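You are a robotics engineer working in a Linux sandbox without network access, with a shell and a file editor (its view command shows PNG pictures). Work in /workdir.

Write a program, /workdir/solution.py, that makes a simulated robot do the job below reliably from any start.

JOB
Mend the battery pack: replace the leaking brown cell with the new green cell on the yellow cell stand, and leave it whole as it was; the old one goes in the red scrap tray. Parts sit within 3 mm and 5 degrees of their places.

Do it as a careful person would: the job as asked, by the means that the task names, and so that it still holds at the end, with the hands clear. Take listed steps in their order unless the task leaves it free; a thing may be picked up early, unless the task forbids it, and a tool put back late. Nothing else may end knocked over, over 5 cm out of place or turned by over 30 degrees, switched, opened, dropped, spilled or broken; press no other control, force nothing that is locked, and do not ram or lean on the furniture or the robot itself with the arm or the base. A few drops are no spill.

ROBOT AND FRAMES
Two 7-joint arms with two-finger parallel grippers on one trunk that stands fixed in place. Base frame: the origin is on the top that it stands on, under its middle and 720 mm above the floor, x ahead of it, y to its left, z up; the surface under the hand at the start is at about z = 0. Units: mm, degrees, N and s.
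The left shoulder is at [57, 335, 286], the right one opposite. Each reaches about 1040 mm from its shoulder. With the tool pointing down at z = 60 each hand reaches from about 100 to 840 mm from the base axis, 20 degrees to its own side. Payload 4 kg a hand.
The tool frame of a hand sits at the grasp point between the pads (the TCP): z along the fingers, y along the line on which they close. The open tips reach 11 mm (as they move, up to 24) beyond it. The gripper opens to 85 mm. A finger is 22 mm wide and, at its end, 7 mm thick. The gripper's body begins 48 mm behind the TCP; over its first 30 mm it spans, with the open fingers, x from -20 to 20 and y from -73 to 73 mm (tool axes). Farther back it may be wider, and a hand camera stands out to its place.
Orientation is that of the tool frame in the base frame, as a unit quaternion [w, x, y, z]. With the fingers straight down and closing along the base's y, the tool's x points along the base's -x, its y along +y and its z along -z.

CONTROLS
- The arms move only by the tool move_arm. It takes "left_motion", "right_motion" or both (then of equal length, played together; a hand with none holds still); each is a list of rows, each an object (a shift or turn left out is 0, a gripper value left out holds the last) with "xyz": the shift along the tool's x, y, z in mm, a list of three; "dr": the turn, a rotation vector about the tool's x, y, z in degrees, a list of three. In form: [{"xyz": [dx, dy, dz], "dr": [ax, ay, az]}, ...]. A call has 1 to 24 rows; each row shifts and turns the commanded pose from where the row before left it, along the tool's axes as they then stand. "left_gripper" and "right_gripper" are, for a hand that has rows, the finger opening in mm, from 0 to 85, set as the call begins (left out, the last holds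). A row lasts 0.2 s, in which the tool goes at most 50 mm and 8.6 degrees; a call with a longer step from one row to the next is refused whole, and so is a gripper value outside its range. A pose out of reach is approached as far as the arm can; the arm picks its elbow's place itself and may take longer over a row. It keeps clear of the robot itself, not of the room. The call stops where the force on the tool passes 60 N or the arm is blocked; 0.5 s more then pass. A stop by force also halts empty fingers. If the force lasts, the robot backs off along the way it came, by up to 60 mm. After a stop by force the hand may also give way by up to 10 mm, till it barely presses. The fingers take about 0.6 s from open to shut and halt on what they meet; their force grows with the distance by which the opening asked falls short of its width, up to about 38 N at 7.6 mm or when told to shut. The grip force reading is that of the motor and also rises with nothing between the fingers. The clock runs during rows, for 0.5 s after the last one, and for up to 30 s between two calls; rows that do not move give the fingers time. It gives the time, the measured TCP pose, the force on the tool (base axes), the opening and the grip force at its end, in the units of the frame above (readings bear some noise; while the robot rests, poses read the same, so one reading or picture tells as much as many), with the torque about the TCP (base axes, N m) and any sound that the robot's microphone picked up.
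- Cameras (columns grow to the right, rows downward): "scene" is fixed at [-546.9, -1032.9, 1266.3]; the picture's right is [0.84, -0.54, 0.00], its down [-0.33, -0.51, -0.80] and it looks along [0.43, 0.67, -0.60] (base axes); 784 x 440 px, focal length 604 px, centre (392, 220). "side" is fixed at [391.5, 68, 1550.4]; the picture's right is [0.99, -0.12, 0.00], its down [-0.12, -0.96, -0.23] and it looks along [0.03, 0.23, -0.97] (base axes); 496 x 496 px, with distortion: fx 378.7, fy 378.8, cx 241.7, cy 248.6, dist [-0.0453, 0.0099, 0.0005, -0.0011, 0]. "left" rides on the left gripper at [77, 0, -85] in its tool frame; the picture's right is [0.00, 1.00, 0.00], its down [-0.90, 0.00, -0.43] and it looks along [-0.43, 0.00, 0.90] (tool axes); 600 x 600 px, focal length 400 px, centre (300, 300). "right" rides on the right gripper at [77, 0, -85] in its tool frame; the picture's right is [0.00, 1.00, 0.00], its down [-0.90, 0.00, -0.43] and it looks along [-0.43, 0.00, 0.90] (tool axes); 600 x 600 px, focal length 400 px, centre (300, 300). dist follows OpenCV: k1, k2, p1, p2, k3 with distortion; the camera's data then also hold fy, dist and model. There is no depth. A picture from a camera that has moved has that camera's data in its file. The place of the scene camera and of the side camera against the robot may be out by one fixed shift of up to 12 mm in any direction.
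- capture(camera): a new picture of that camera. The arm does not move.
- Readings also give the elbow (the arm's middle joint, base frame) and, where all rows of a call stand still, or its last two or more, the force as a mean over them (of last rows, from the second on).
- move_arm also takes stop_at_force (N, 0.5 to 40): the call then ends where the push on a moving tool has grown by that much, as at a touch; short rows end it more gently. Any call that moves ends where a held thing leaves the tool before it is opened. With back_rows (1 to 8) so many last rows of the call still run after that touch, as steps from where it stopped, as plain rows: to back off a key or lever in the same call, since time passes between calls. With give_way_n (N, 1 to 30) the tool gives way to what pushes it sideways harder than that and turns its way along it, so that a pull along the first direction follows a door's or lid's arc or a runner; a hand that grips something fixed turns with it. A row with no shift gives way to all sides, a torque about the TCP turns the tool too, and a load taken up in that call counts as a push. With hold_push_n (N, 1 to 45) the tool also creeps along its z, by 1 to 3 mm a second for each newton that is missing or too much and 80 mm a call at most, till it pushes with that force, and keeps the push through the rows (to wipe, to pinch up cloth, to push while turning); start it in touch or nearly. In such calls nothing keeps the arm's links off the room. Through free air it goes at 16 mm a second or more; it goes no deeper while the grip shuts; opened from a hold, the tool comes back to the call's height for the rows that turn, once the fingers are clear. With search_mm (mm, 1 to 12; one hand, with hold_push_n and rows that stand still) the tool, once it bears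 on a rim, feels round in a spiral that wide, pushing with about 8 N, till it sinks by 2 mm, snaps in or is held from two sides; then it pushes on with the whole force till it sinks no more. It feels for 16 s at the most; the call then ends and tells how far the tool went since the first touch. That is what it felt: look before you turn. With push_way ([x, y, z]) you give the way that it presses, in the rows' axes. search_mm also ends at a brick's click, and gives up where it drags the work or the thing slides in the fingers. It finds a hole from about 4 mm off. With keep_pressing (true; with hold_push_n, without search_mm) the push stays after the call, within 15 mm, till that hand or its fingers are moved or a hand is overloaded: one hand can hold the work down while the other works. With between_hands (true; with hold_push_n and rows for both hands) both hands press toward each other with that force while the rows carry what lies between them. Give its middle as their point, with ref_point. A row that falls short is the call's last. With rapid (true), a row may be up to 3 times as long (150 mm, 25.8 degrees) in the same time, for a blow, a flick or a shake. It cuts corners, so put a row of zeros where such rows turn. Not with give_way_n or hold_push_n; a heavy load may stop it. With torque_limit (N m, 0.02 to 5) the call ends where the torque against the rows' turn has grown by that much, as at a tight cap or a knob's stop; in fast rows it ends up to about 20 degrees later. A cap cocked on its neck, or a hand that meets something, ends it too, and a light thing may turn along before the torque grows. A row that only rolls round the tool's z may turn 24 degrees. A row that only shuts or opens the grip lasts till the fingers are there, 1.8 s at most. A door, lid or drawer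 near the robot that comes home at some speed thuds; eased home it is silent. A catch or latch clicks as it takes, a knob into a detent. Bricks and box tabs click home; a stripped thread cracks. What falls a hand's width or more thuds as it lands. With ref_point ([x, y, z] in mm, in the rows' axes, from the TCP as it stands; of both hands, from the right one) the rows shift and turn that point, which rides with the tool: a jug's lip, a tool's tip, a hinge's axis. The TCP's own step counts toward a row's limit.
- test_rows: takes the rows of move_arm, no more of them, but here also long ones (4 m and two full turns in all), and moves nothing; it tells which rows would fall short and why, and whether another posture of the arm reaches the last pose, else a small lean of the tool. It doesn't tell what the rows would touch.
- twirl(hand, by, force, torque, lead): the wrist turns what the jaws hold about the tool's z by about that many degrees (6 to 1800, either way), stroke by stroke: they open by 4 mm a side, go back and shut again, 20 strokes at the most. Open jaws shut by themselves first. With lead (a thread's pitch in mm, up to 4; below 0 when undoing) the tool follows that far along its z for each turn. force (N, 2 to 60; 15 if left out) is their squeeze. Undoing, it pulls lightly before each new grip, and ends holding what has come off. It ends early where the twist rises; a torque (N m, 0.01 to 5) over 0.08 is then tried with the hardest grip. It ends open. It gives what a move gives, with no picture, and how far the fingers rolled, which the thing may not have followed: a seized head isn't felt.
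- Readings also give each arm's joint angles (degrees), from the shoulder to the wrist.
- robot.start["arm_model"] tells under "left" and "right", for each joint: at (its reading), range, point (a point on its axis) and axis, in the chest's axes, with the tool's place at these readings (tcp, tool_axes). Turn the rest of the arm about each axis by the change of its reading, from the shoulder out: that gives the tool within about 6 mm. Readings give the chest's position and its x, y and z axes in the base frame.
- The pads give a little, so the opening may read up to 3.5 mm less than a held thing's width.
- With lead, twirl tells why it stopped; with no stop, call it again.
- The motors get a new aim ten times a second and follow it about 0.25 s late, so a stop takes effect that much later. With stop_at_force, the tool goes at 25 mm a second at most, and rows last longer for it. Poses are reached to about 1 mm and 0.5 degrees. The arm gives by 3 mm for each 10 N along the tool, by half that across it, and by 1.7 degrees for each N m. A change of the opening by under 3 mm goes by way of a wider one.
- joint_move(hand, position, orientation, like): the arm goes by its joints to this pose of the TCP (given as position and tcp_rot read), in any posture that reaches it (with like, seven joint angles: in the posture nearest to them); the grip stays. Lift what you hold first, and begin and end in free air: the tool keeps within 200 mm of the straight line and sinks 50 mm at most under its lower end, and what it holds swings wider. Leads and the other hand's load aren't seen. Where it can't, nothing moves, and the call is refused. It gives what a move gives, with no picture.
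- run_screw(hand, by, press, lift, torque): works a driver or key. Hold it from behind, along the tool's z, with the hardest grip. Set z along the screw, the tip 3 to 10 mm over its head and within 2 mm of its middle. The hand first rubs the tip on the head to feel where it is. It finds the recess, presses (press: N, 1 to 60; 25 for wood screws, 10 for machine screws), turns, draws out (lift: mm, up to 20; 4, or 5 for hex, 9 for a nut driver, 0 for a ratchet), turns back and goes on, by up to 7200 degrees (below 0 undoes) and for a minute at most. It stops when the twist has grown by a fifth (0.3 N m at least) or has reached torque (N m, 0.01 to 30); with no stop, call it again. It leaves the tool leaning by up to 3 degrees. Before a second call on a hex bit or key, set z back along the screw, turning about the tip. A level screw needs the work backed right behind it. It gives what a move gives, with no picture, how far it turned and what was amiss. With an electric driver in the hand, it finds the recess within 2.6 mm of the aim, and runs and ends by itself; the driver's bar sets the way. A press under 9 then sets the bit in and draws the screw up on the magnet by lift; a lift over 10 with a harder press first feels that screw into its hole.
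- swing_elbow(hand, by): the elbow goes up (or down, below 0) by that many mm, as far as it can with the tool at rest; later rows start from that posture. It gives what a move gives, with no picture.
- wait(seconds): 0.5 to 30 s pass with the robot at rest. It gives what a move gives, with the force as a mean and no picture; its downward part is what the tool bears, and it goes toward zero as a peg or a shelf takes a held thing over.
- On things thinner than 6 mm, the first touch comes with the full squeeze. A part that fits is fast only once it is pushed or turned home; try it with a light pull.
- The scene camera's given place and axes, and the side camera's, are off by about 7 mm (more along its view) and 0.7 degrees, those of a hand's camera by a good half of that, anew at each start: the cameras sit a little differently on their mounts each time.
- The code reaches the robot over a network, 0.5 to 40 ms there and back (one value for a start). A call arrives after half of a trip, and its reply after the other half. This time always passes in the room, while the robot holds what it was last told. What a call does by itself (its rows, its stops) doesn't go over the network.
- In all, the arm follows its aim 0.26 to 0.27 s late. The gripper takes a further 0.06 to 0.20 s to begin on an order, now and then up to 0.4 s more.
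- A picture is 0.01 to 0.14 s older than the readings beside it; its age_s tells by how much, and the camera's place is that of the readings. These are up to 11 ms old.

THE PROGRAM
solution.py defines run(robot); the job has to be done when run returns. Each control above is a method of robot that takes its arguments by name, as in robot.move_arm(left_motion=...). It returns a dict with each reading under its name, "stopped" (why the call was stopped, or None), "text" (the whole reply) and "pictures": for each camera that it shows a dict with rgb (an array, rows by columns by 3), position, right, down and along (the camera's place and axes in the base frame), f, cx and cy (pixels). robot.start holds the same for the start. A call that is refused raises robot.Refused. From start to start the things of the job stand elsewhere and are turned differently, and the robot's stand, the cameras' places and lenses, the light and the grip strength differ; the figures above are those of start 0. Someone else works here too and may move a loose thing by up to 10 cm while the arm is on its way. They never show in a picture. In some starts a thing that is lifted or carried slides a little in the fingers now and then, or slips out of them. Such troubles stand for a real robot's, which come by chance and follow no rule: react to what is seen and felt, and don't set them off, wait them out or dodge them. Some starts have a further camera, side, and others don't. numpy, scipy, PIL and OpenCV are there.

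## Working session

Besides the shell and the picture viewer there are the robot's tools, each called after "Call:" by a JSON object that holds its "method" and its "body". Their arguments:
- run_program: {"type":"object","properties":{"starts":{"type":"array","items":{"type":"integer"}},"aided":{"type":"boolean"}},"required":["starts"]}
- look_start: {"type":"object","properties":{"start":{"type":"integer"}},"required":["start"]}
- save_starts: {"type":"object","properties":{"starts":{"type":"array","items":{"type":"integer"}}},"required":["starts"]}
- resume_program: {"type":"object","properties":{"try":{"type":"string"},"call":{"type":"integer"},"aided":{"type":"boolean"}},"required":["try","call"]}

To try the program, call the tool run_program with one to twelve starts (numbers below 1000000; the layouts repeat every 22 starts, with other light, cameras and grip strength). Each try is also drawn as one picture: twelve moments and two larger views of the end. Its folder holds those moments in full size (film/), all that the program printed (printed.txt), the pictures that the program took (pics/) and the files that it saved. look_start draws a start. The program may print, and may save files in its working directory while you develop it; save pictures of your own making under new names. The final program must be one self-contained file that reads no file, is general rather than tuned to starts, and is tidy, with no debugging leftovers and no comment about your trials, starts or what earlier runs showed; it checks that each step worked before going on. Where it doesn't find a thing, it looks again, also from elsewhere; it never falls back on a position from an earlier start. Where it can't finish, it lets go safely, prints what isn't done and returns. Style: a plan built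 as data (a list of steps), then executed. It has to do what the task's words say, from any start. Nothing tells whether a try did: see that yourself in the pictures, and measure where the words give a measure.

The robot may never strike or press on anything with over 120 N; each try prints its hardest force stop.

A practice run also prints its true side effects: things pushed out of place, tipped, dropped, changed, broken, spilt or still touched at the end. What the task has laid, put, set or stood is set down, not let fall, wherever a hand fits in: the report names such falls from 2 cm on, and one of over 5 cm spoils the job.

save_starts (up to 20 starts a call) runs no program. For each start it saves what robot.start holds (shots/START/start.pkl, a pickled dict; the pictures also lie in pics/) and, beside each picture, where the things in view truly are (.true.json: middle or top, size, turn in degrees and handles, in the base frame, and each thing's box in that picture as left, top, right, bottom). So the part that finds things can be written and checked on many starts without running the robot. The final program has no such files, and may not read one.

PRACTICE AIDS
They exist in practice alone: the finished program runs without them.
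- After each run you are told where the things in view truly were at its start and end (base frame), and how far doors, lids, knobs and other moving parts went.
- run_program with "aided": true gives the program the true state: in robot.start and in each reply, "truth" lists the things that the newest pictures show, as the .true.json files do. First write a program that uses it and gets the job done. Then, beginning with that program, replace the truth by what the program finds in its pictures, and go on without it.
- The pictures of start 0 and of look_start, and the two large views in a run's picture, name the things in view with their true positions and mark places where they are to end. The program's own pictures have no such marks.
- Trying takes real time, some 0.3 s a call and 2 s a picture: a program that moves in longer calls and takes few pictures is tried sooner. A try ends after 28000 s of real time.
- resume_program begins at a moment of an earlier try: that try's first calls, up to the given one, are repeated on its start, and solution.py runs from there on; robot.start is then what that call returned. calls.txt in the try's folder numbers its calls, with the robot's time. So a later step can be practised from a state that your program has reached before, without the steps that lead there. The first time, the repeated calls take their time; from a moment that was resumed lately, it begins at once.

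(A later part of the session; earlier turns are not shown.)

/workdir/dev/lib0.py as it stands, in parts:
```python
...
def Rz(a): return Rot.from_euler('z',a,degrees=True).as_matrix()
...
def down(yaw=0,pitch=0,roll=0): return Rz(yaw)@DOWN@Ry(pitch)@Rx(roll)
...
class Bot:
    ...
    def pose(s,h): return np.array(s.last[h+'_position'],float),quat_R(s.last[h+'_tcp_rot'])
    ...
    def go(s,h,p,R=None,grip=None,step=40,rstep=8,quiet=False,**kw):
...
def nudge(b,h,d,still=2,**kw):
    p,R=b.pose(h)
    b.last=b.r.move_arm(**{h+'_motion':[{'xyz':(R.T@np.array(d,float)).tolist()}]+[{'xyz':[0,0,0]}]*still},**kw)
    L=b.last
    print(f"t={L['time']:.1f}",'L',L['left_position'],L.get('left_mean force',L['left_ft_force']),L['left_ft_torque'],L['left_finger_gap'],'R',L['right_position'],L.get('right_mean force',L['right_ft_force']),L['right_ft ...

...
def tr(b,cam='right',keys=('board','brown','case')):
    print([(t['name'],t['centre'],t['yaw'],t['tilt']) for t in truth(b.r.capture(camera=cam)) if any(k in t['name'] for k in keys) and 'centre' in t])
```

Call:
{"method": "resume_program", "body": {"try": "runs/011_start19", "call": 93, "aided": true}}

```text
start 19: the program ran to its end; ended at 206 s after 67 calls; force stops 0; side effects: bp leaking is still touched; bp cover is still touched; picture: runs/012_start19/film.png
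truly, at the start (base frame, mm): battery pack case middle [201.0, 35.0, 39.0], turned -94.0 degrees; green cell middle [219.0, 166.0, 33.0], turned -70.0 degrees; pack cover middle [202.0, 52.0, 61.0], turned -94.0 degrees; red scrap tray top [60.0, -170.0, 3.0], turned -90.0 degrees; leaflet middle [402.0, 101.0, 133.0], turned -81.0 degrees; yellow cell stand middle [180.0, -125.0, 10.0], turned -90.0 degrees; soldering station plug middle [774.0, 500.0, 20.0], turned 90.0 degrees
truly, at the end (base frame, mm): battery pack case middle [203.0, 36.0, 39.0], turned -93.0 degrees; green cell middle [207.0, 99.0, 37.0], turned -93.0 degrees; green cell middle [206.0, 76.0, 37.0], turned -93.0 degrees; green cell middle [204.0, 53.0, 37.0], turned -93.0 degrees; green cell middle [219.0, 166.0, 33.0], turned -70.0 degrees; green cell middle [202.0, 7.0, 37.0], turned -93.0 degrees; blue contact board middle [111.0, 80.0, 7.0], turned -94.0 degrees; pack cover middle [226.0, 313.0, 373.0], turned -94.0 degrees; leaking brown cell middle [227.0, -11.0, 126.0], turned -94.0 degrees; red scrap tray top [60.0, -170.0, 3.0], turned -90.0 degrees; yellow cell stand middle [180.0, -125.0, 10.0], turned -90.0 degrees; leaflet middle [402.0, 101.0, 133.0], turned -81.0 degrees; red scrap tray middle [60.0, -170.0, 12.0], turned -90.0 degrees; spares drawer middle [56.0, 120.0, -164.0], slid to 0.0 (shut 0.0, open 280.0)
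truly, parts that move: spares drawer slides from 0 (shut) to 280 (open) mm: 0 at the start, 0 to 0 on the way, 0 at the end
3  67.9] err None None F [-0.3, -1.5, 3.6] T [-0.04, 0.03, 0.02] gap 17.6 42.4 J [84.3, 32.7, 22.1, 116.9, -20.9, 34.5, -141.9] 
[('battery pack case', [202.0, 35.0, 39.0], -93.0, 0), ('leaking brown cell', [202.0, 29.0, 37.0], -94.0, 0)]
off [ 1.5 -0.1  0. ]
settled 2 t=158.5 right [202.1  29.6 102.5] err [ 0.   0.1 -0.5] [ 0.32 -0.17 -0.13] F [-1.0, 0.1, -0.5] T [0.03, -0.01, 0.02] gap 17.6 42.7 J [86.5, 28.3, 24.8, 115.7, -18.1, 39.4, -144.3] 
t=161.4 right [202.2  29.9  84.7] err None None F [-0.4, 0.1, -0.2] T [0.01, 0.0, -0.03] gap 17.6 42.5 J [85.4, 30.4, 23.5, 116.6, -19.7, 36.4, -142.9] 
t=164.4 right [202.3  30.3  67.9] err None None F [-0.5, -0.5, 5.6] T [-0.05, 0.02, 0.0] gap 17.6 43.1 J [84.3, 32.5, 22.1, 117.3, -21.3, 33.7, -141.6] 
[('battery pack case', [203.0, 35.0, 39.0], -93.0, 0), ('leaking brown cell', [202.0, 30.0, 36.0], -94.0, 0)]
off [-0.1 -1.5  0. ]
settled 11 t=177.7 right [200.3  27.2 102.8] err [-0.2 -0.9 -0.2] [-0.08  0.08 -0.13] F [-0.5, -1.0, -0.6] T [0.01, -0.03, -0.01] gap 17.6 42.7 J [86.5, 28.2, 24.9, 115.8, -18.2, 39.8, -144.2] 
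t=180.6 right [199.7  28.   93.6] err None None F [-0.3, 0.8, 2.4] T [-0.03, 0.03, 0.02] gap 17.6 42.5 J [86.0, 29.3, 24.2, 116.1, -19.1, 38.4, -143.5] 
t=183.5 right [199.7  28.1  93.6] err None None F [0.1, 0.5, 2.6] T [-0.01, 0.05, -0.03] gap 17.6 42.8 J [86.0, 29.3, 24.2, 116.1, -19.1, 38.5, -143.5] 
[('battery pack case', [203.0, 34.0, 39.0], -93.0, 0), ('leaking brown cell', [200.0, 28.0, 62.0], -94.0, 0)]
off [ 2.49 -0.17  0.  ]
settled 11 t=196.2 right [202.8  30.  103.3] err [-0.29  0.57  0.3 ] [-0.08  0.08 -0.13] F [0.3, -0.9, -1.0] T [-0.03, -0.01, 0.0] gap 17.6 42.6 J [86.3, 28.5, 24.9, 115.1, -18.2, 40.2, -144.0] 
t=199.2 right [203.6  30.4  85.3] err None None F [-0.8, 0.4, -0.3] T [-0.02, 0.0, -0.01] gap 17.6 42.6 J [85.2, 30.6, 23.7, 116.0, -19.8, 37.3, -142.6] 
t=202.1 right [203.4  30.3  68. ] err None None F [-0.4, -0.5, 3.3] T [-0.01, 0.03, 0.0] gap 17.6 42.9 J [84.1, 32.8, 22.3, 116.8, -21.5, 34.4, -141.2] 
[('battery pack case', [203.0, 36.0, 39.0], -93.0, 0), ('leaking brown cell', [203.0, 30.0, 36.0], -94.0, 0)]
t=205.1 right [240.3  26.7 158.1] err [-0.2  -0.11 -1.9 ] [ 0.07 -0.25  0.19] F [0.4, 0.3, -1.1] T [0.0, -0.03, 0.02] gap 17.6 42.7 J [83.8, 23.8, 28.1, 109.2, -14.2, 50.1, -142.4] 
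t=206.2 right [227.2 -10.9 157.3] err [-0.54  1.5  -2.7 ] [ 0.16 -0.17  0.19] F [-0.1, 0.3, -0.8] T [0.03, -0.01, 0.03] gap 17.6 42.8 J [84.6, 19.4, 28.7, 116.4, -12.6, 46.9, -142.4]
```

```bash
cd /workdir; cat runs/012*/printed.txt | sed 's/ gap.*\]//' | cut -c1-200 | head -16; python3 - <<'E'
import pickle,numpy as np,cv2
from PIL import Image
a=pickle.load(open('/workdir/runs/012_start19/shot_00.pkl','rb'))['rgb'][100:380,280:500]
b=pickle.load(open('/workdir/runs/012_start19/shot_01.pkl','rb'))['rgb'][180:460,280:500]
f=lambda a,s:(255*(cv2.resize(a,None,fx=s,fy=s,interpolation=cv2.INTER_CUBIC)/255.)**0.6).astype('uint8')
Image.fromarray(np.hstack([f(a,3),f(b,3)])).save('/workdir/dev/m.png')
E
```

```text
off [ 0. -0.  0.]
settled 11 t=140.3 right [201.1  29.1 103.1] err [ 0.5 -0.5  0.1] [0.33 0.15 0.11] F [-0.9, 0.4, -0.8] T [0.02, -0.01, 0.03] 
t=143.2 right [201.   29.2  83. ] err None None F [-0.2, -0.4, -0.4] T [0.02, 0.0, 0.02] 
t=146.1 right [201.3  29.4  67.8] err None None F [-0.6, -0.5, 5.3] T [-0.07, 0.0, -0.01] 
[('battery pack case', [201.0, 35.0, 39.0], -94.0, 0), ('leaking brown cell', [201.0, 30.0, 36.0], -94.0, 0)]
off [ 0.8  -0.06  0.  ]
settled 0 t=148.4 right [201.4  29.3 102. ] err [ 0.   -0.24 -1.  ] [-0.32  0.01  0.03] F [0.7, 0.6, -1.3] T [0.0, -0.04, 0.01] 
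t=151.3 right [201.7  29.5  81.9] err None None F [0.1, 0.3, -0.1] T [0.03, -0.06, 0.04] 
t=154.2 right [201.8  29.3  67.9] err None None F [-0.3, -1.5, 3.6] T [-0.04, 0.03, 0.02] 
[('battery pack case', [202.0, 35.0, 39.0], -93.0, 0), ('leaking brown cell', [202.0, 29.0, 37.0], -94.0, 0)]
off [ 1.5 -0.1  0. ]
settled 2 t=158.5 right [202.1  29.6 102.5] err [ 0.   0.1 -0.5] [ 0.32 -0.17 -0.13] F [-1.0, 0.1, -0.5] T [0.03, -0.01, 0.02] 
t=161.4 right [202.2  29.9  84.7] err None None F [-0.4, 0.1, -0.2] T [0.01, 0.0, -0.03] 
t=164.4 right [202.3  30.3  67.9] err None None F [-0.5, -0.5, 5.6] T [-0.05, 0.02, 0.0] 
[('battery pack case', [203.0, 35.0, 39.0], -93.0, 0), ('leaking brown cell', [202.0, 30.0, 36.0], -94.0, 0)]
off [-0.1 -1.5  0. ]
```

View /workdir/dev/m.png

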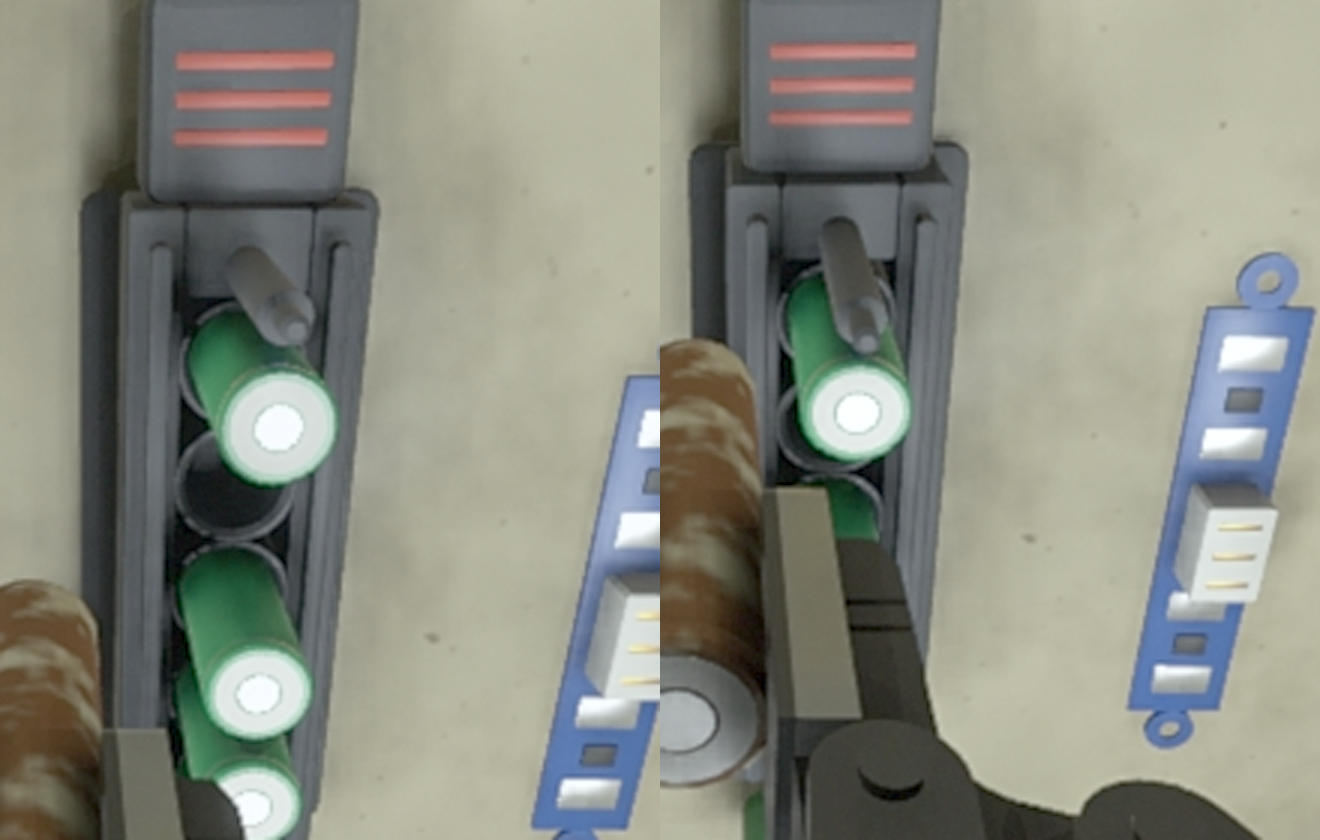

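```bash
cd /workdir; cat > dev/geo.py <<'E'
import numpy as np,pickle,cv2,json
from PIL import Image
np.set_printoptions(precision=2,suppress=True,linewidth=200)
def proj(p,X):
    d=np.atleast_2d(X)-p['position']; z=d@p['along']
    x=d@p['right']/z;y=d@p['down']/z
    if 'dist' in p:
        k=p['dist'];r=x*x+y*y;f=1+k[0]*r+k[1]*r*r; x,y=x*f,y*f
    return np.c_[p['cx']+p['f']*x,p['cy']+p['f']*y]
def draw(im,p,segs,col,sc=1):
    for a,b in segs:
        t=np.linspace(0,1,20)[:,None]; X=np.array(a)*(1-t)+np.array(b)*t
        X=X[(X-p['position'])@p['along']>20]
        if len(X)>1: cv2.polylines(im,[(proj(p,X)*sc*16).astype(np.int32)],False,col,1,cv2.LINE_AA,4)
def boxsegs(lo,hi):
    S=[]
    for a in range(3):
        for i in (0,1):
            for j in (0,1):
                p=list(lo);q=list(lo);o=[k for k in range(3) if k!=a]
                p[o[0]]=q[o[0]]=(lo,hi)[i][o[0]];p[o[1]]=q[o[1]]=(lo,hi)[j][o[1]];q[a]=hi[a];S.append((p,q))
    return S
def circ(c,r,n=24):
    t=np.linspace(0,2*np.pi,n+1);P=np.c_[c[0]+r*np.cos(t),c[1]+r*np.sin(t),0*t+c[2]];return list(zip(P[:-1],P[1:]))
E
cat > dev/t.py <<'E'
exec(open('dev/geo.py').read())
ims=[]
for s,cam in ((0,'scene'),(2,'side'),(12,'side'),(8,'side'),(12,'scene'),(16,'side')):
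    d=pickle.load(open(f'shots/{s}/start.pkl','rb')); p=d['pictures'][cam]; print(s,cam,p['position'])
    im=cv2.resize(p['rgb'],None,fx=1.3,fy=1.3,interpolation=cv2.INTER_CUBIC)
    S=boxsegs([-110,-32,95],[60,32,110])+circ([0,0,0],52)+circ([0,0,45],52)+[([-30,0,110],[-170,0,740])]
    draw(im,p,S,(255,255,0),1.3)
    for t in json.load(open(f'shots/{s}/pics/000_{cam}.true.json'))['things']:
        if t['name']=='leaflet':
            a=np.radians(t['yaw']);R=np.array([[np.cos(a),-np.sin(a),0],[np.sin(a),np.cos(a),0],[0,0,1]]);c=np.array(t['centre']);h=np.array(t['size'])/2
            draw(im,p,[(R@x+c,R@y+c) for x,y in boxsegs(-h,h)],(255,0,255),1.3)
    u=proj(p,[150,50,200])[0]*1.3
    im=np.pad(im,((400,400),(400,400),(0,0)));x,y=int(u[0])+400,int(u[1])+400
    ims.append(im[y-280:y+280,x-300:x+300])
Image.fromarray(np.vstack([np.hstack(ims[:3]),np.hstack(ims[3:])])).save('dev/m.png')
E
python3 dev/t.py
```

```text
0 scene [ -546.9 -1032.9  1266.3]
2 side [-813.1 -568.9  533.3]
12 side [ -778.9 -1093.3   853.3]
8 side [-825.8 -318.1  831.1]
12 scene [1369.6  818.9 1371.2]
16 side [  553.4 -1018.1  1150.2]
```

View /workdir/dev/m.png

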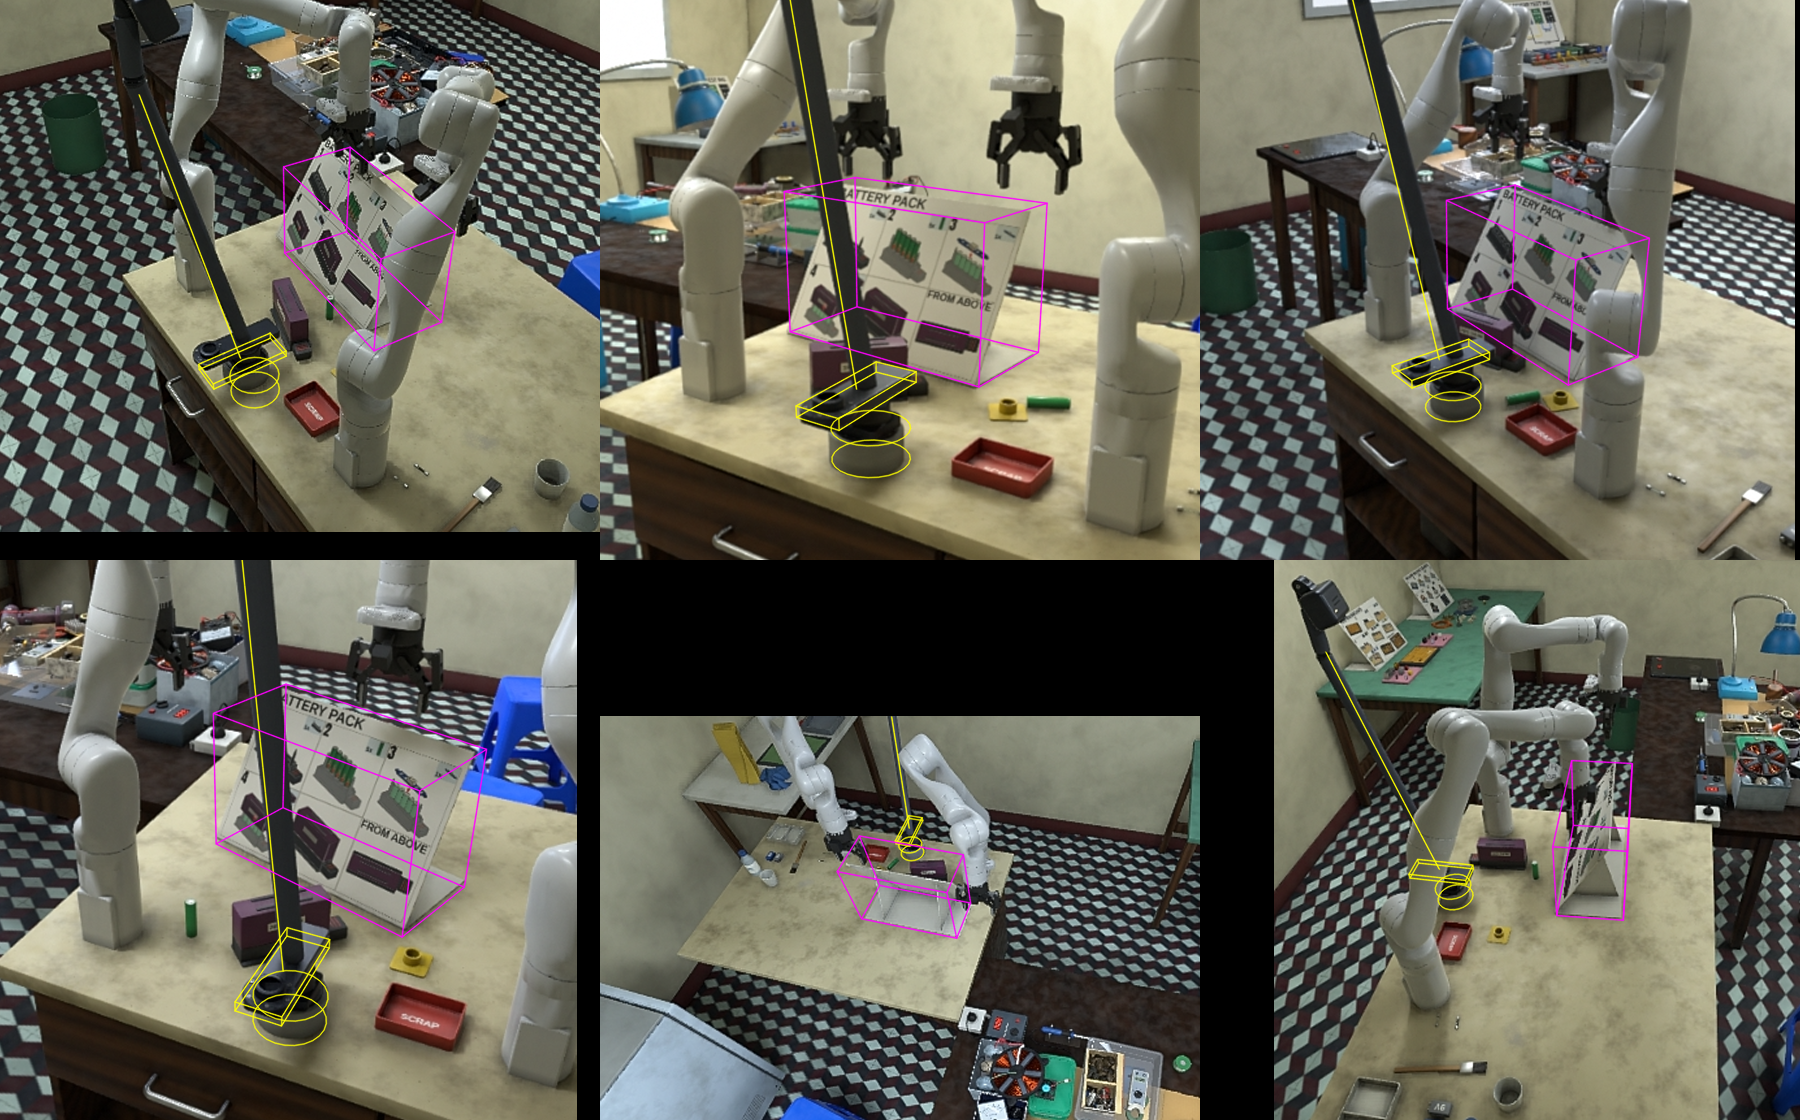

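```bash
cd /workdir; cat > dev/e9.py <<'E'
def run(robot):
    b=Bot(robot)
    a=-94; u=Rz(a)@[1,0,0]; v=Rz(a)@[0,1,0]; Z=np.array([0,0,1.])
    R=down(a)
    G=np.array([203.5,67.55,85.6])
    pr=b.pose('right')[0]; b.go('right',pr+[60,-60,150],None)
    for off,dy in ((v*2,0),(u*2,0),(u*4,0),(v*4,0),(v*0,2.5)):
        print('off',off,dy)
        R=down(a+dy)
        b.go('left',G+Z*60+off,R,step=15,quiet=True)
        b.go('left',G-Z*3+off,R,step=3,stop_at_force=3.5); nudge(b,'left',[0,0,0]); tr(b,'left',keys=('cover','case'))
        if b.pose('left')[0][2]<87: break
        p=b.pose('left')[0]; b.go('left',[p[0],p[1],145],R,step=8,quiet=True)
    for i in range(12): nudge(b,'left',[0,0,-0.7])
    b.cmd['left']=b.pose('left')
    tr(b,'left',keys=('cover','case'))
    b.go('left',b.pose('left')[0]+Z*8,R,step=2); nudge(b,'left',[0,0,0]); tr(b,'left',keys=('cover','case'))
E
cat dev/lib0.py dev/kin0.py dev/e9.py > solution.py
```

```text
(no output)
```

Call:
{"method": "resume_program", "body": {"try": "runs/009_start19", "call": 32, "aided": true}}

```text
start 19: the program ran to its end; ended at 116 s after 42 calls; force stops 0; side effects: bp cover is still touched; picture: runs/013_start19/film.png
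truly, at the start (base frame, mm): battery pack case middle [201.0, 35.0, 39.0], turned -94.0 degrees; green cell middle [219.0, 166.0, 33.0], turned -70.0 degrees; pack cover middle [202.0, 52.0, 61.0], turned -94.0 degrees; red scrap tray top [60.0, -170.0, 3.0], turned -90.0 degrees; leaflet middle [402.0, 101.0, 133.0], turned -81.0 degrees; yellow cell stand middle [180.0, -125.0, 10.0], turned -90.0 degrees; soldering station plug middle [774.0, 500.0, 20.0], turned 90.0 degrees
truly, at the end (base frame, mm): battery pack case middle [201.0, 34.0, 39.0], turned -94.0 degrees; green cell middle [206.0, 98.0, 37.0], turned -94.0 degrees; green cell middle [204.0, 75.0, 37.0], turned -94.0 degrees; green cell middle [202.0, 52.0, 37.0], turned -94.0 degrees; green cell middle [219.0, 166.0, 33.0], turned -70.0 degrees; green cell middle [199.0, 6.0, 37.0], turned -94.0 degrees; blue contact board middle [202.0, 52.0, 76.0], turned -94.0 degrees; pack cover middle [204.0, 52.0, 121.0], turned -92.0 degrees; leaking brown cell middle [201.0, 29.0, 37.0], turned -94.0 degrees; red scrap tray top [60.0, -170.0, 3.0], turned -90.0 degrees; leaflet middle [402.0, 101.0, 133.0], turned -81.0 degrees; yellow cell stand middle [180.0, -125.0, 10.0], turned -90.0 degrees; red scrap tray middle [60.0, -170.0, 12.0], turned -90.0 degrees; spares drawer middle [56.0, 120.0, -164.0], slid to 0.0 (shut 0.0, open 280.0)
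truly, parts that move: spares drawer slides from 0 (shut) to 280 (open) mm: 0 at the start, 0 to 0 on the way, 0 at the end
.3] [-0.52, 0.44, 0.95] [-0.02, 0.05, -0.02] 42.4 R [264.6, -112.6, 194.8] [0.11, -0.06, -0.04] [0.02, -0.04, -0.01] 0.0 
[('battery pack case', [201.0, 34.0, 39.0], -94.0, 0), ('pack cover', [204.0, 51.0, 67.0], -92.0, 0)]
t=101.4 L [202.8, 68.2, 144.8] [0.03, 0.06, -0.78] [0.02, 0.0, 0.01] 42.4 R [264.5, -112.6, 194.9] [0.2, 0.05, -0.21] [0.01, 0.04, 0.03] 0.0 
t=102.5 L [203.1, 67.7, 144.1] [0.17, 0.08, -0.66] [0.03, 0.02, -0.02] 42.4 R [264.5, -112.6, 194.8] [0.22, -0.17, 0.19] [0.01, -0.02, -0.05] 0.0 
t=103.6 L [203.3, 67.1, 143.8] [0.07, -0.18, -0.6] [0.03, 0.0, -0.01] 42.4 R [264.5, -112.6, 194.8] [-0.14, -0.29, 0.1] [0.01, 0.0, -0.02] 0.0 
t=104.7 L [203.2, 66.8, 142.4] [-0.18, -0.17, -0.75] [0.02, -0.04, -0.02] 42.4 R [264.6, -112.6, 194.8] [-0.16, 0.05, 0.21] [-0.01, 0.01, 0.0] 0.0 
t=105.8 L [202.4, 67.4, 142.5] [0.28, 0.03, -0.57] [-0.01, 0.0, 0.01] 42.4 R [264.6, -112.6, 194.8] [-0.18, -0.16, 0.16] [0.0, 0.02, -0.02] 0.0 
t=107.0 L [203.2, 66.9, 142.1] [0.47, 0.44, 0.11] [-0.03, -0.04, 0.01] 42.4 R [264.5, -112.6, 194.8] [0.06, 0.38, 0.24] [0.01, -0.03, 0.02] 0.0 
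t=108.1 L [203.3, 67.2, 140.5] [-0.06, -0.37, -0.59] [0.0, -0.02, 0.0] 42.4 R [264.5, -112.6, 194.8] [-0.26, 0.19, -0.16] [0.0, -0.01, -0.01] 0.0 
t=109.2 L [203.3, 67.2, 140.6] [0.18, 0.03, -0.65] [0.03, 0.02, 0.02] 42.4 R [264.6, -112.6, 194.8] [0.46, -0.02, 0.04] [-0.02, 0.01, -0.01] 0.0 
t=110.3 L [203.3, 67.3, 139.2] [-0.1, -0.07, -0.56] [-0.02, -0.02, -0.01] 42.4 R [264.5, -112.6, 194.8] [0.01, 0.04, -0.06] [0.0, 0.01, 0.0] 0.0 
t=111.5 L [203.7, 68.1, 139.0] [-0.18, -0.03, -0.65] [0.02, 0.01, -0.03] 42.4 R [264.5, -112.6, 194.9] [0.26, 0.21, -0.21] [0.02, 0.0, 0.01] 0.0 
t=112.6 L [203.3, 67.2, 137.8] [-0.19, 0.1, -0.72] [0.03, -0.05, 0.02] 42.4 R [264.5, -112.6, 194.8] [0.02, -0.25, -0.3] [-0.02, 0.01, 0.01] 0.0 
t=113.7 L [203.3, 67.2, 136.3] [-0.04, 0.08, -0.93] [0.0, -0.01, 0.0] 42.4 R [264.5, -112.6, 194.8] [-0.07, 0.05, -0.18] [-0.03, -0.04, -0.01] 0.0 
[('battery pack case', [201.0, 34.0, 39.0], -94.0, 0), ('pack cover', [203.0, 52.0, 112.0], -92.0, 0)]
t=115.0 left [204.9  67.1 145.9] err [ 1.6 -0.1  1.6] [0.   0.   0.04] F [-0.3, 0.3, -0.6] T [0.01, 0.0, 0.01] gap 42.4 42.1 J [51.4, 13.8, -11.3, 126.1, 4.1, 40.3, -154.0] 
t=116.2 L [204.9, 67.2, 145.7] [-0.22, 0.02, -0.64] [-0.01, 0.03, -0.03] 42.4 R [264.6, -112.6, 194.8] [-0.03, 0.2, 0.15] [0.01, -0.03, 0.0] 0.0 
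[('battery pack case', [201.0, 34.0, 39.0], -94.0, 0), ('pack cover', [204.0, 52.0, 121.0], -92.0, 0)]
```

```bash
cd /workdir; cat runs/013*/printed.txt | sed 's/ J \[[^]]*\]//; s/ R \[.*\] 0\.[0-9]//' | cut -c1-200
```

```text
t=67.8 right [ 264.8 -112.8  194.8] err [ 1.4 -3.2 -5.3] None F [-0.6, -0.5, -0.1] T [0.01, 0.01, -0.02] gap 0.0 34.9 
off [ 2.   -0.14  0.  ] 0
t=73.4 left [205.7  67.7  91.4] err [0.2  0.29 8.8 ] [-0.01 -0.16  0.03] F [0.3, -0.3, 0.0] T [0.0, 0.04, 0.01] gap 42.4 42.6 stopped in row 20 (left hand): the force on the tool changed by as much as
t=74.5 L [206.5, 67.2, 91.4] [0.08, -0.16, 0.5] [0.06, 0.0, 0.0] 42.4 
[('battery pack case', [201.0, 34.0, 39.0], -94.0, 0), ('pack cover', [205.0, 52.0, 67.0], -94.0, 0)]
off [-0.14 -2.    0.  ] 0
t=79.4 left [203.5  65.5 126.3] err [ 0.14 -0.05 43.7 ] [ 0.08 -0.08  0.03] F [0.4, 0.0, 1.0] T [0.13, 0.0, 0.0] gap 42.4 42.7 stopped in row 8 (left hand): the force on the tool changed by as much as
t=80.5 L [203.5, 65.3, 126.3] [0.04, 0.37, 0.57] [0.09, 0.03, -0.02] 42.4 
[('battery pack case', [201.0, 34.0, 39.0], -94.0, 0), ('pack cover', [203.0, 50.0, 102.0], -94.0, 0)]
off [-0.28 -3.99  0.  ] 0
t=84.6 left [202.6  64.2 126.4] err [-0.62  0.64 43.8 ] [ 0.08 -0.08  0.03] F [-0.3, 1.1, 0.5] T [0.09, 0.01, 0.01] gap 42.4 42.4 stopped in row 9 (left hand): the force on the tool changed by as much
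t=85.7 L [202.6, 64.0, 126.4] [0.01, 0.26, 0.58] [0.08, 0.02, 0.0] 42.4 
[('battery pack case', [201.0, 34.0, 39.0], -94.0, 0), ('pack cover', [201.0, 49.0, 102.0], -94.0, 0)]
off [ 3.99 -0.28  0.  ] 0
t=89.7 left [207.5  66.2 126.3] err [ 0.01 -1.07 43.7 ] [-0.32  0.17  0.03] F [-0.8, 1.0, 0.2] T [0.05, -0.04, 0.01] gap 42.4 42.3 stopped in row 8 (left hand): the force on the tool changed by as muc
t=90.8 L [207.6, 66.1, 126.5] [-0.2, 0.78, -0.62] [0.07, -0.02, 0.01] 42.4 
[('battery pack case', [201.0, 34.0, 39.0], -94.0, 0), ('pack cover', [206.0, 50.0, 102.0], -94.0, 0)]
off [ 0. -0.  0.] 2.5
t=97.2 left [204.7  67.   91.2] err [ 1.2  -0.55  8.6 ] [ 0.    0.16 -0.44] F [0.2, -0.1, 1.6] T [0.01, 0.02, -0.02] gap 42.4 42.4 stopped in row 20 (left hand): the force on the tool changed by as mu
t=98.3 L [204.8, 66.9, 91.3] [-0.52, 0.44, 0.95] [-0.02, 0.05, -0.02] 42.4 
[('battery pack case', [201.0, 34.0, 39.0], -94.0, 0), ('pack cover', [204.0, 51.0, 67.0], -92.0, 0)]
t=101.4 L [202.8, 68.2, 144.8] [0.03, 0.06, -0.78] [0.02, 0.0, 0.01] 42.4 
t=102.5 L [203.1, 67.7, 144.1] [0.17, 0.08, -0.66] [0.03, 0.02, -0.02] 42.4 
t=103.6 L [203.3, 67.1, 143.8] [0.07, -0.18, -0.6] [0.03, 0.0, -0.01] 42.4 
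t=104.7 L [203.2, 66.8, 142.4] [-0.18, -0.17, -0.75] [0.02, -0.04, -0.02] 42.4 
t=105.8 L [202.4, 67.4, 142.5] [0.28, 0.03, -0.57] [-0.01, 0.0, 0.01] 42.4 
t=107.0 L [203.2, 66.9, 142.1] [0.47, 0.44, 0.11] [-0.03, -0.04, 0.01] 42.4 
t=108.1 L [203.3, 67.2, 140.5] [-0.06, -0.37, -0.59] [0.0, -0.02, 0.0] 42.4 
t=109.2 L [203.3, 67.2, 140.6] [0.18, 0.03, -0.65] [0.03, 0.02, 0.02] 42.4 
t=110.3 L [203.3, 67.3, 139.2] [-0.1, -0.07, -0.56] [-0.02, -0.02, -0.01] 42.4 
t=111.5 L [203.7, 68.1, 139.0] [-0.18, -0.03, -0.65] [0.02, 0.01, -0.03] 42.4 
t=112.6 L [203.3, 67.2, 137.8] [-0.19, 0.1, -0.72] [0.03, -0.05, 0.02] 42.4 
t=113.7 L [203.3, 67.2, 136.3] [-0.04, 0.08, -0.93] [0.0, -0.01, 0.0] 42.4 
[('battery pack case', [201.0, 34.0, 39.0], -94.0, 0), ('pack cover', [203.0, 52.0, 112.0], -92.0, 0)]
t=115.0 left [204.9  67.1 145.9] err [ 1.6 -0.1  1.6] [0.   0.   0.04] F [-0.3, 0.3, -0.6] T [0.01, 0.0, 0.01] gap 42.4 42.1 
t=116.2 L [204.9, 67.2, 145.7] [-0.22, 0.02, -0.64] [-0.01, 0.03, -0.03] 42.4 
[('battery pack case', [201.0, 34.0, 39.0], -94.0, 0), ('pack cover', [204.0, 52.0, 121.0], -92.0, 0)]
```

```bash
cd /workdir; cat > dev/e9.py <<'E'
def run(robot):
    b=Bot(robot)
    a=-94; u=Rz(a)@[1,0,0]; v=Rz(a)@[0,1,0]; Z=np.array([0,0,1.])
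    R=down(a)
    G=np.array([203.5,67.4,85.6])
    pr=b.pose('right')[0]; b.go('right',pr+[60,-60,150],None)
    for off,dy in ((v*1.2,0),(v*0,0),(v*0,0)):
        print('off',off,dy)
        R=down(a+dy)
        b.go('left',G+Z*60+off,R,step=15,quiet=True)
        b.go('left',G-Z*3+off,R,step=3,stop_at_force=3.5); nudge(b,'left',[0,0,0]); tr(b,'left',keys=('cover','case'))
        if b.pose('left')[0][2]<89: break
        p=b.pose('left')[0]; b.go('left',[p[0],p[1],145],R,step=8,quiet=True)
    for i in range(12): nudge(b,'left',[0,0,-0.7])
    b.cmd['left']=b.pose('left')
    tr(b,'left',keys=('cover','case'))
    for i in range(9): nudge(b,'left',[0,0,1.5])
    tr(b,'left',keys=('cover','case'))
E
cat dev/lib0.py dev/kin0.py dev/e9.py > solution.py
```

```text
(no output)
```

Call:
{"method": "resume_program", "body": {"try": "runs/009_start19", "call": 32, "aided": true}}

```text
start 19: the program ran to its end; ended at 98 s after 28 calls; force stops 0; side effects: bp cover is still touched; picture: runs/014_start19/film.png
truly, at the start (base frame, mm): battery pack case middle [201.0, 35.0, 39.0], turned -94.0 degrees; green cell middle [219.0, 166.0, 33.0], turned -70.0 degrees; pack cover middle [202.0, 52.0, 61.0], turned -94.0 degrees; red scrap tray top [60.0, -170.0, 3.0], turned -90.0 degrees; leaflet middle [402.0, 101.0, 133.0], turned -81.0 degrees; yellow cell stand middle [180.0, -125.0, 10.0], turned -90.0 degrees; soldering station plug middle [774.0, 500.0, 20.0], turned 90.0 degrees
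truly, at the end (base frame, mm): battery pack case middle [202.0, 34.0, 44.0], turned -94.0 degrees; green cell middle [219.0, 166.0, 33.0], turned -70.0 degrees; pack cover middle [203.0, 51.0, 66.0], turned -94.0 degrees; red scrap tray top [60.0, -170.0, 3.0], turned -90.0 degrees; leaflet middle [402.0, 101.0, 133.0], turned -81.0 degrees; yellow cell stand middle [180.0, -125.0, 10.0], turned -90.0 degrees; red scrap tray middle [60.0, -170.0, 12.0], turned -90.0 degrees; spares drawer middle [56.0, 120.0, -164.0], slid to 0.0 (shut 0.0, open 280.0)
truly, parts that move: spares drawer slides from 0 (shut) to 280 (open) mm: 0 at the start, 0 to 0 on the way, 0 at the end
0.0 
t=81.6 L [205.2, 67.1, 85.7] [-0.21, 1.57, 8.12] [0.08, 0.13, -0.04] 42.4 R [264.7, -112.9, 194.9] [0.17, -0.22, -0.11] [0.01, -0.01, 0.01] 0.0 
t=82.7 L [205.1, 67.1, 85.7] [1.12, 1.41, 10.73] [0.11, 0.1, -0.04] 42.4 R [264.7, -112.9, 194.9] [-0.16, 0.17, -0.11] [0.03, 0.01, 0.0] 0.0 
t=83.8 L [205.1, 67.1, 85.7] [0.74, 0.99, 10.83] [0.14, 0.13, 0.0] 42.4 R [264.7, -112.9, 194.9] [-0.01, 0.1, -0.03] [-0.01, 0.02, 0.0] 0.0 
t=84.9 L [205.1, 67.1, 85.7] [0.88, 1.58, 13.28] [0.15, 0.15, -0.04] 42.4 R [264.7, -112.9, 194.9] [-0.35, 0.04, -0.34] [0.0, 0.0, 0.02] 0.0 
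t=86.1 L [204.9, 67.0, 85.8] [0.9, 1.59, 13.24] [0.09, 0.14, -0.01] 42.4 R [264.7, -112.9, 194.9] [-0.06, -0.26, -0.06] [-0.05, 0.0, 0.02] 0.0 
t=87.2 L [204.9, 67.0, 85.8] [0.51, 2.45, 15.67] [0.15, 0.15, -0.02] 42.4 R [264.7, -112.9, 194.9] [0.4, -0.14, -0.19] [0.0, 0.0, -0.02] 0.0 
t=88.3 L [205.0, 66.9, 85.7] [-1.53, 3.34, 19.39] [0.16, 0.17, -0.05] 42.4 R [264.7, -112.9, 194.9] [-0.01, 0.07, -0.34] [0.0, 0.0, 0.0] 0.0 
[('battery pack case', [203.0, 34.0, 39.0], -94.0, 0), ('pack cover', [204.0, 51.0, 61.0], -94.0, 0)]
t=89.4 L [205.1, 66.9, 85.8] [-2.25, 0.89, 13.41] [0.14, 0.15, -0.03] 42.4 R [264.7, -112.9, 194.9] [0.14, 0.44, 0.1] [-0.05, 0.04, -0.03] 0.0 
t=90.5 L [205.1, 66.9, 85.8] [-0.67, -0.15, 10.34] [0.12, 0.11, -0.06] 42.4 R [264.7, -112.9, 194.9] [-0.4, 0.21, 0.13] [-0.02, -0.03, -0.03] 0.0 
t=91.7 L [205.0, 66.9, 85.8] [0.92, 0.81, 7.66] [0.09, 0.11, -0.01] 42.4 R [264.7, -112.9, 194.9] [-0.09, 0.16, -0.2] [0.01, 0.03, -0.01] 0.0 
t=92.8 L [204.8, 66.9, 85.8] [1.92, -0.29, 2.59] [0.06, 0.05, -0.03] 42.4 R [264.7, -112.9, 194.9] [0.23, -0.17, 0.02] [-0.02, -0.01, 0.01] 0.0 
t=93.9 L [204.1, 67.5, 86.0] [0.75, -0.51, -0.22] [0.05, 0.0, 0.05] 42.4 R [264.7, -112.9, 194.9] [-0.12, 0.14, -0.07] [-0.01, 0.02, -0.04] 0.0 
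t=95.0 L [204.7, 67.1, 86.6] [0.06, -0.2, -4.29] [0.04, -0.01, 0.0] 42.4 R [264.7, -112.9, 194.9] [0.0, -0.08, 0.21] [0.0, 0.02, -0.02] 0.0 
t=96.2 L [204.6, 67.5, 88.3] [-0.09, 0.1, -3.87] [0.05, -0.01, 0.01] 42.4 R [264.7, -112.9, 194.9] [0.4, 0.2, 0.05] [-0.02, 0.01, 0.04] 0.0 
t=97.3 L [204.4, 66.4, 89.1] [0.17, 0.17, -3.88] [0.08, 0.01, 0.02] 42.4 R [264.7, -112.9, 194.9] [-0.14, 0.22, -0.17] [0.02, 0.01, -0.02] 0.0 
t=98.4 L [204.3, 66.8, 90.8] [-0.29, 0.09, -4.14] [0.08, 0.01, 0.0] 42.4 R [264.7, -112.9, 194.9] [-0.28, -0.14, -0.29] [0.01, 0.01, 0.0] 0.0 
[('battery pack case', [202.0, 34.0, 44.0], -94.0, 0), ('pack cover', [203.0, 51.0, 66.0], -94.0, 0)]
```

```bash
cd /workdir; cat runs/014*/printed.txt | sed 's/ J \[[^]]*\]//; s/ R \[.*\] 0\.[0-9]//' | cut -c1-200 | head -14
```

```text
t=67.8 right [ 264.5 -113.1  195.1] err [ 1.1 -3.5 -5. ] None F [-0.5, -0.5, -0.2] T [0.01, 0.02, -0.02] gap 0.0 34.9 
off [ 1.2  -0.08  0.  ] 0
t=73.7 left [205.   67.6  85.7] err [0.3  0.28 3.1 ] [0.   0.   0.03] F [0.5, 0.4, -3.0] T [0.0, 0.06, -0.02] gap 42.4 42.6 heard: snap | stopped in row 21 (left hand): the force on the tool changed b
t=74.8 L [205.0, 67.3, 85.8] [-0.21, 0.15, -3.0] [0.07, 0.03, 0.0] 42.4 
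[('battery pack case', [203.0, 34.0, 39.0], -94.0, 0), ('pack cover', [204.0, 52.0, 61.0], -94.0, 0)]
t=76.0 L [205.1, 67.2, 85.7] [0.26, 0.25, -0.15] [0.04, 0.05, -0.04] 42.4 
t=77.1 L [205.2, 67.2, 85.7] [-1.65, 1.23, 3.42] [0.07, 0.07, 0.0] 42.4 
t=78.2 L [205.2, 67.2, 85.7] [-0.38, 1.03, 5.8] [0.05, 0.1, -0.01] 42.4 
t=79.3 L [205.2, 67.2, 85.7] [-0.38, 1.14, 5.63] [0.07, 0.11, -0.02] 42.4 
t=80.5 L [205.2, 67.2, 85.7] [-0.44, 0.98, 5.46] [0.05, 0.08, -0.03] 42.4 
t=81.6 L [205.2, 67.1, 85.7] [-0.21, 1.57, 8.12] [0.08, 0.13, -0.04] 42.4 
t=82.7 L [205.1, 67.1, 85.7] [1.12, 1.41, 10.73] [0.11, 0.1, -0.04] 42.4 
t=83.8 L [205.1, 67.1, 85.7] [0.74, 0.99, 10.83] [0.14, 0.13, 0.0] 42.4 
t=84.9 L [205.1, 67.1, 85.7] [0.88, 1.58, 13.28] [0.15, 0.15, -0.04] 42.4 
```

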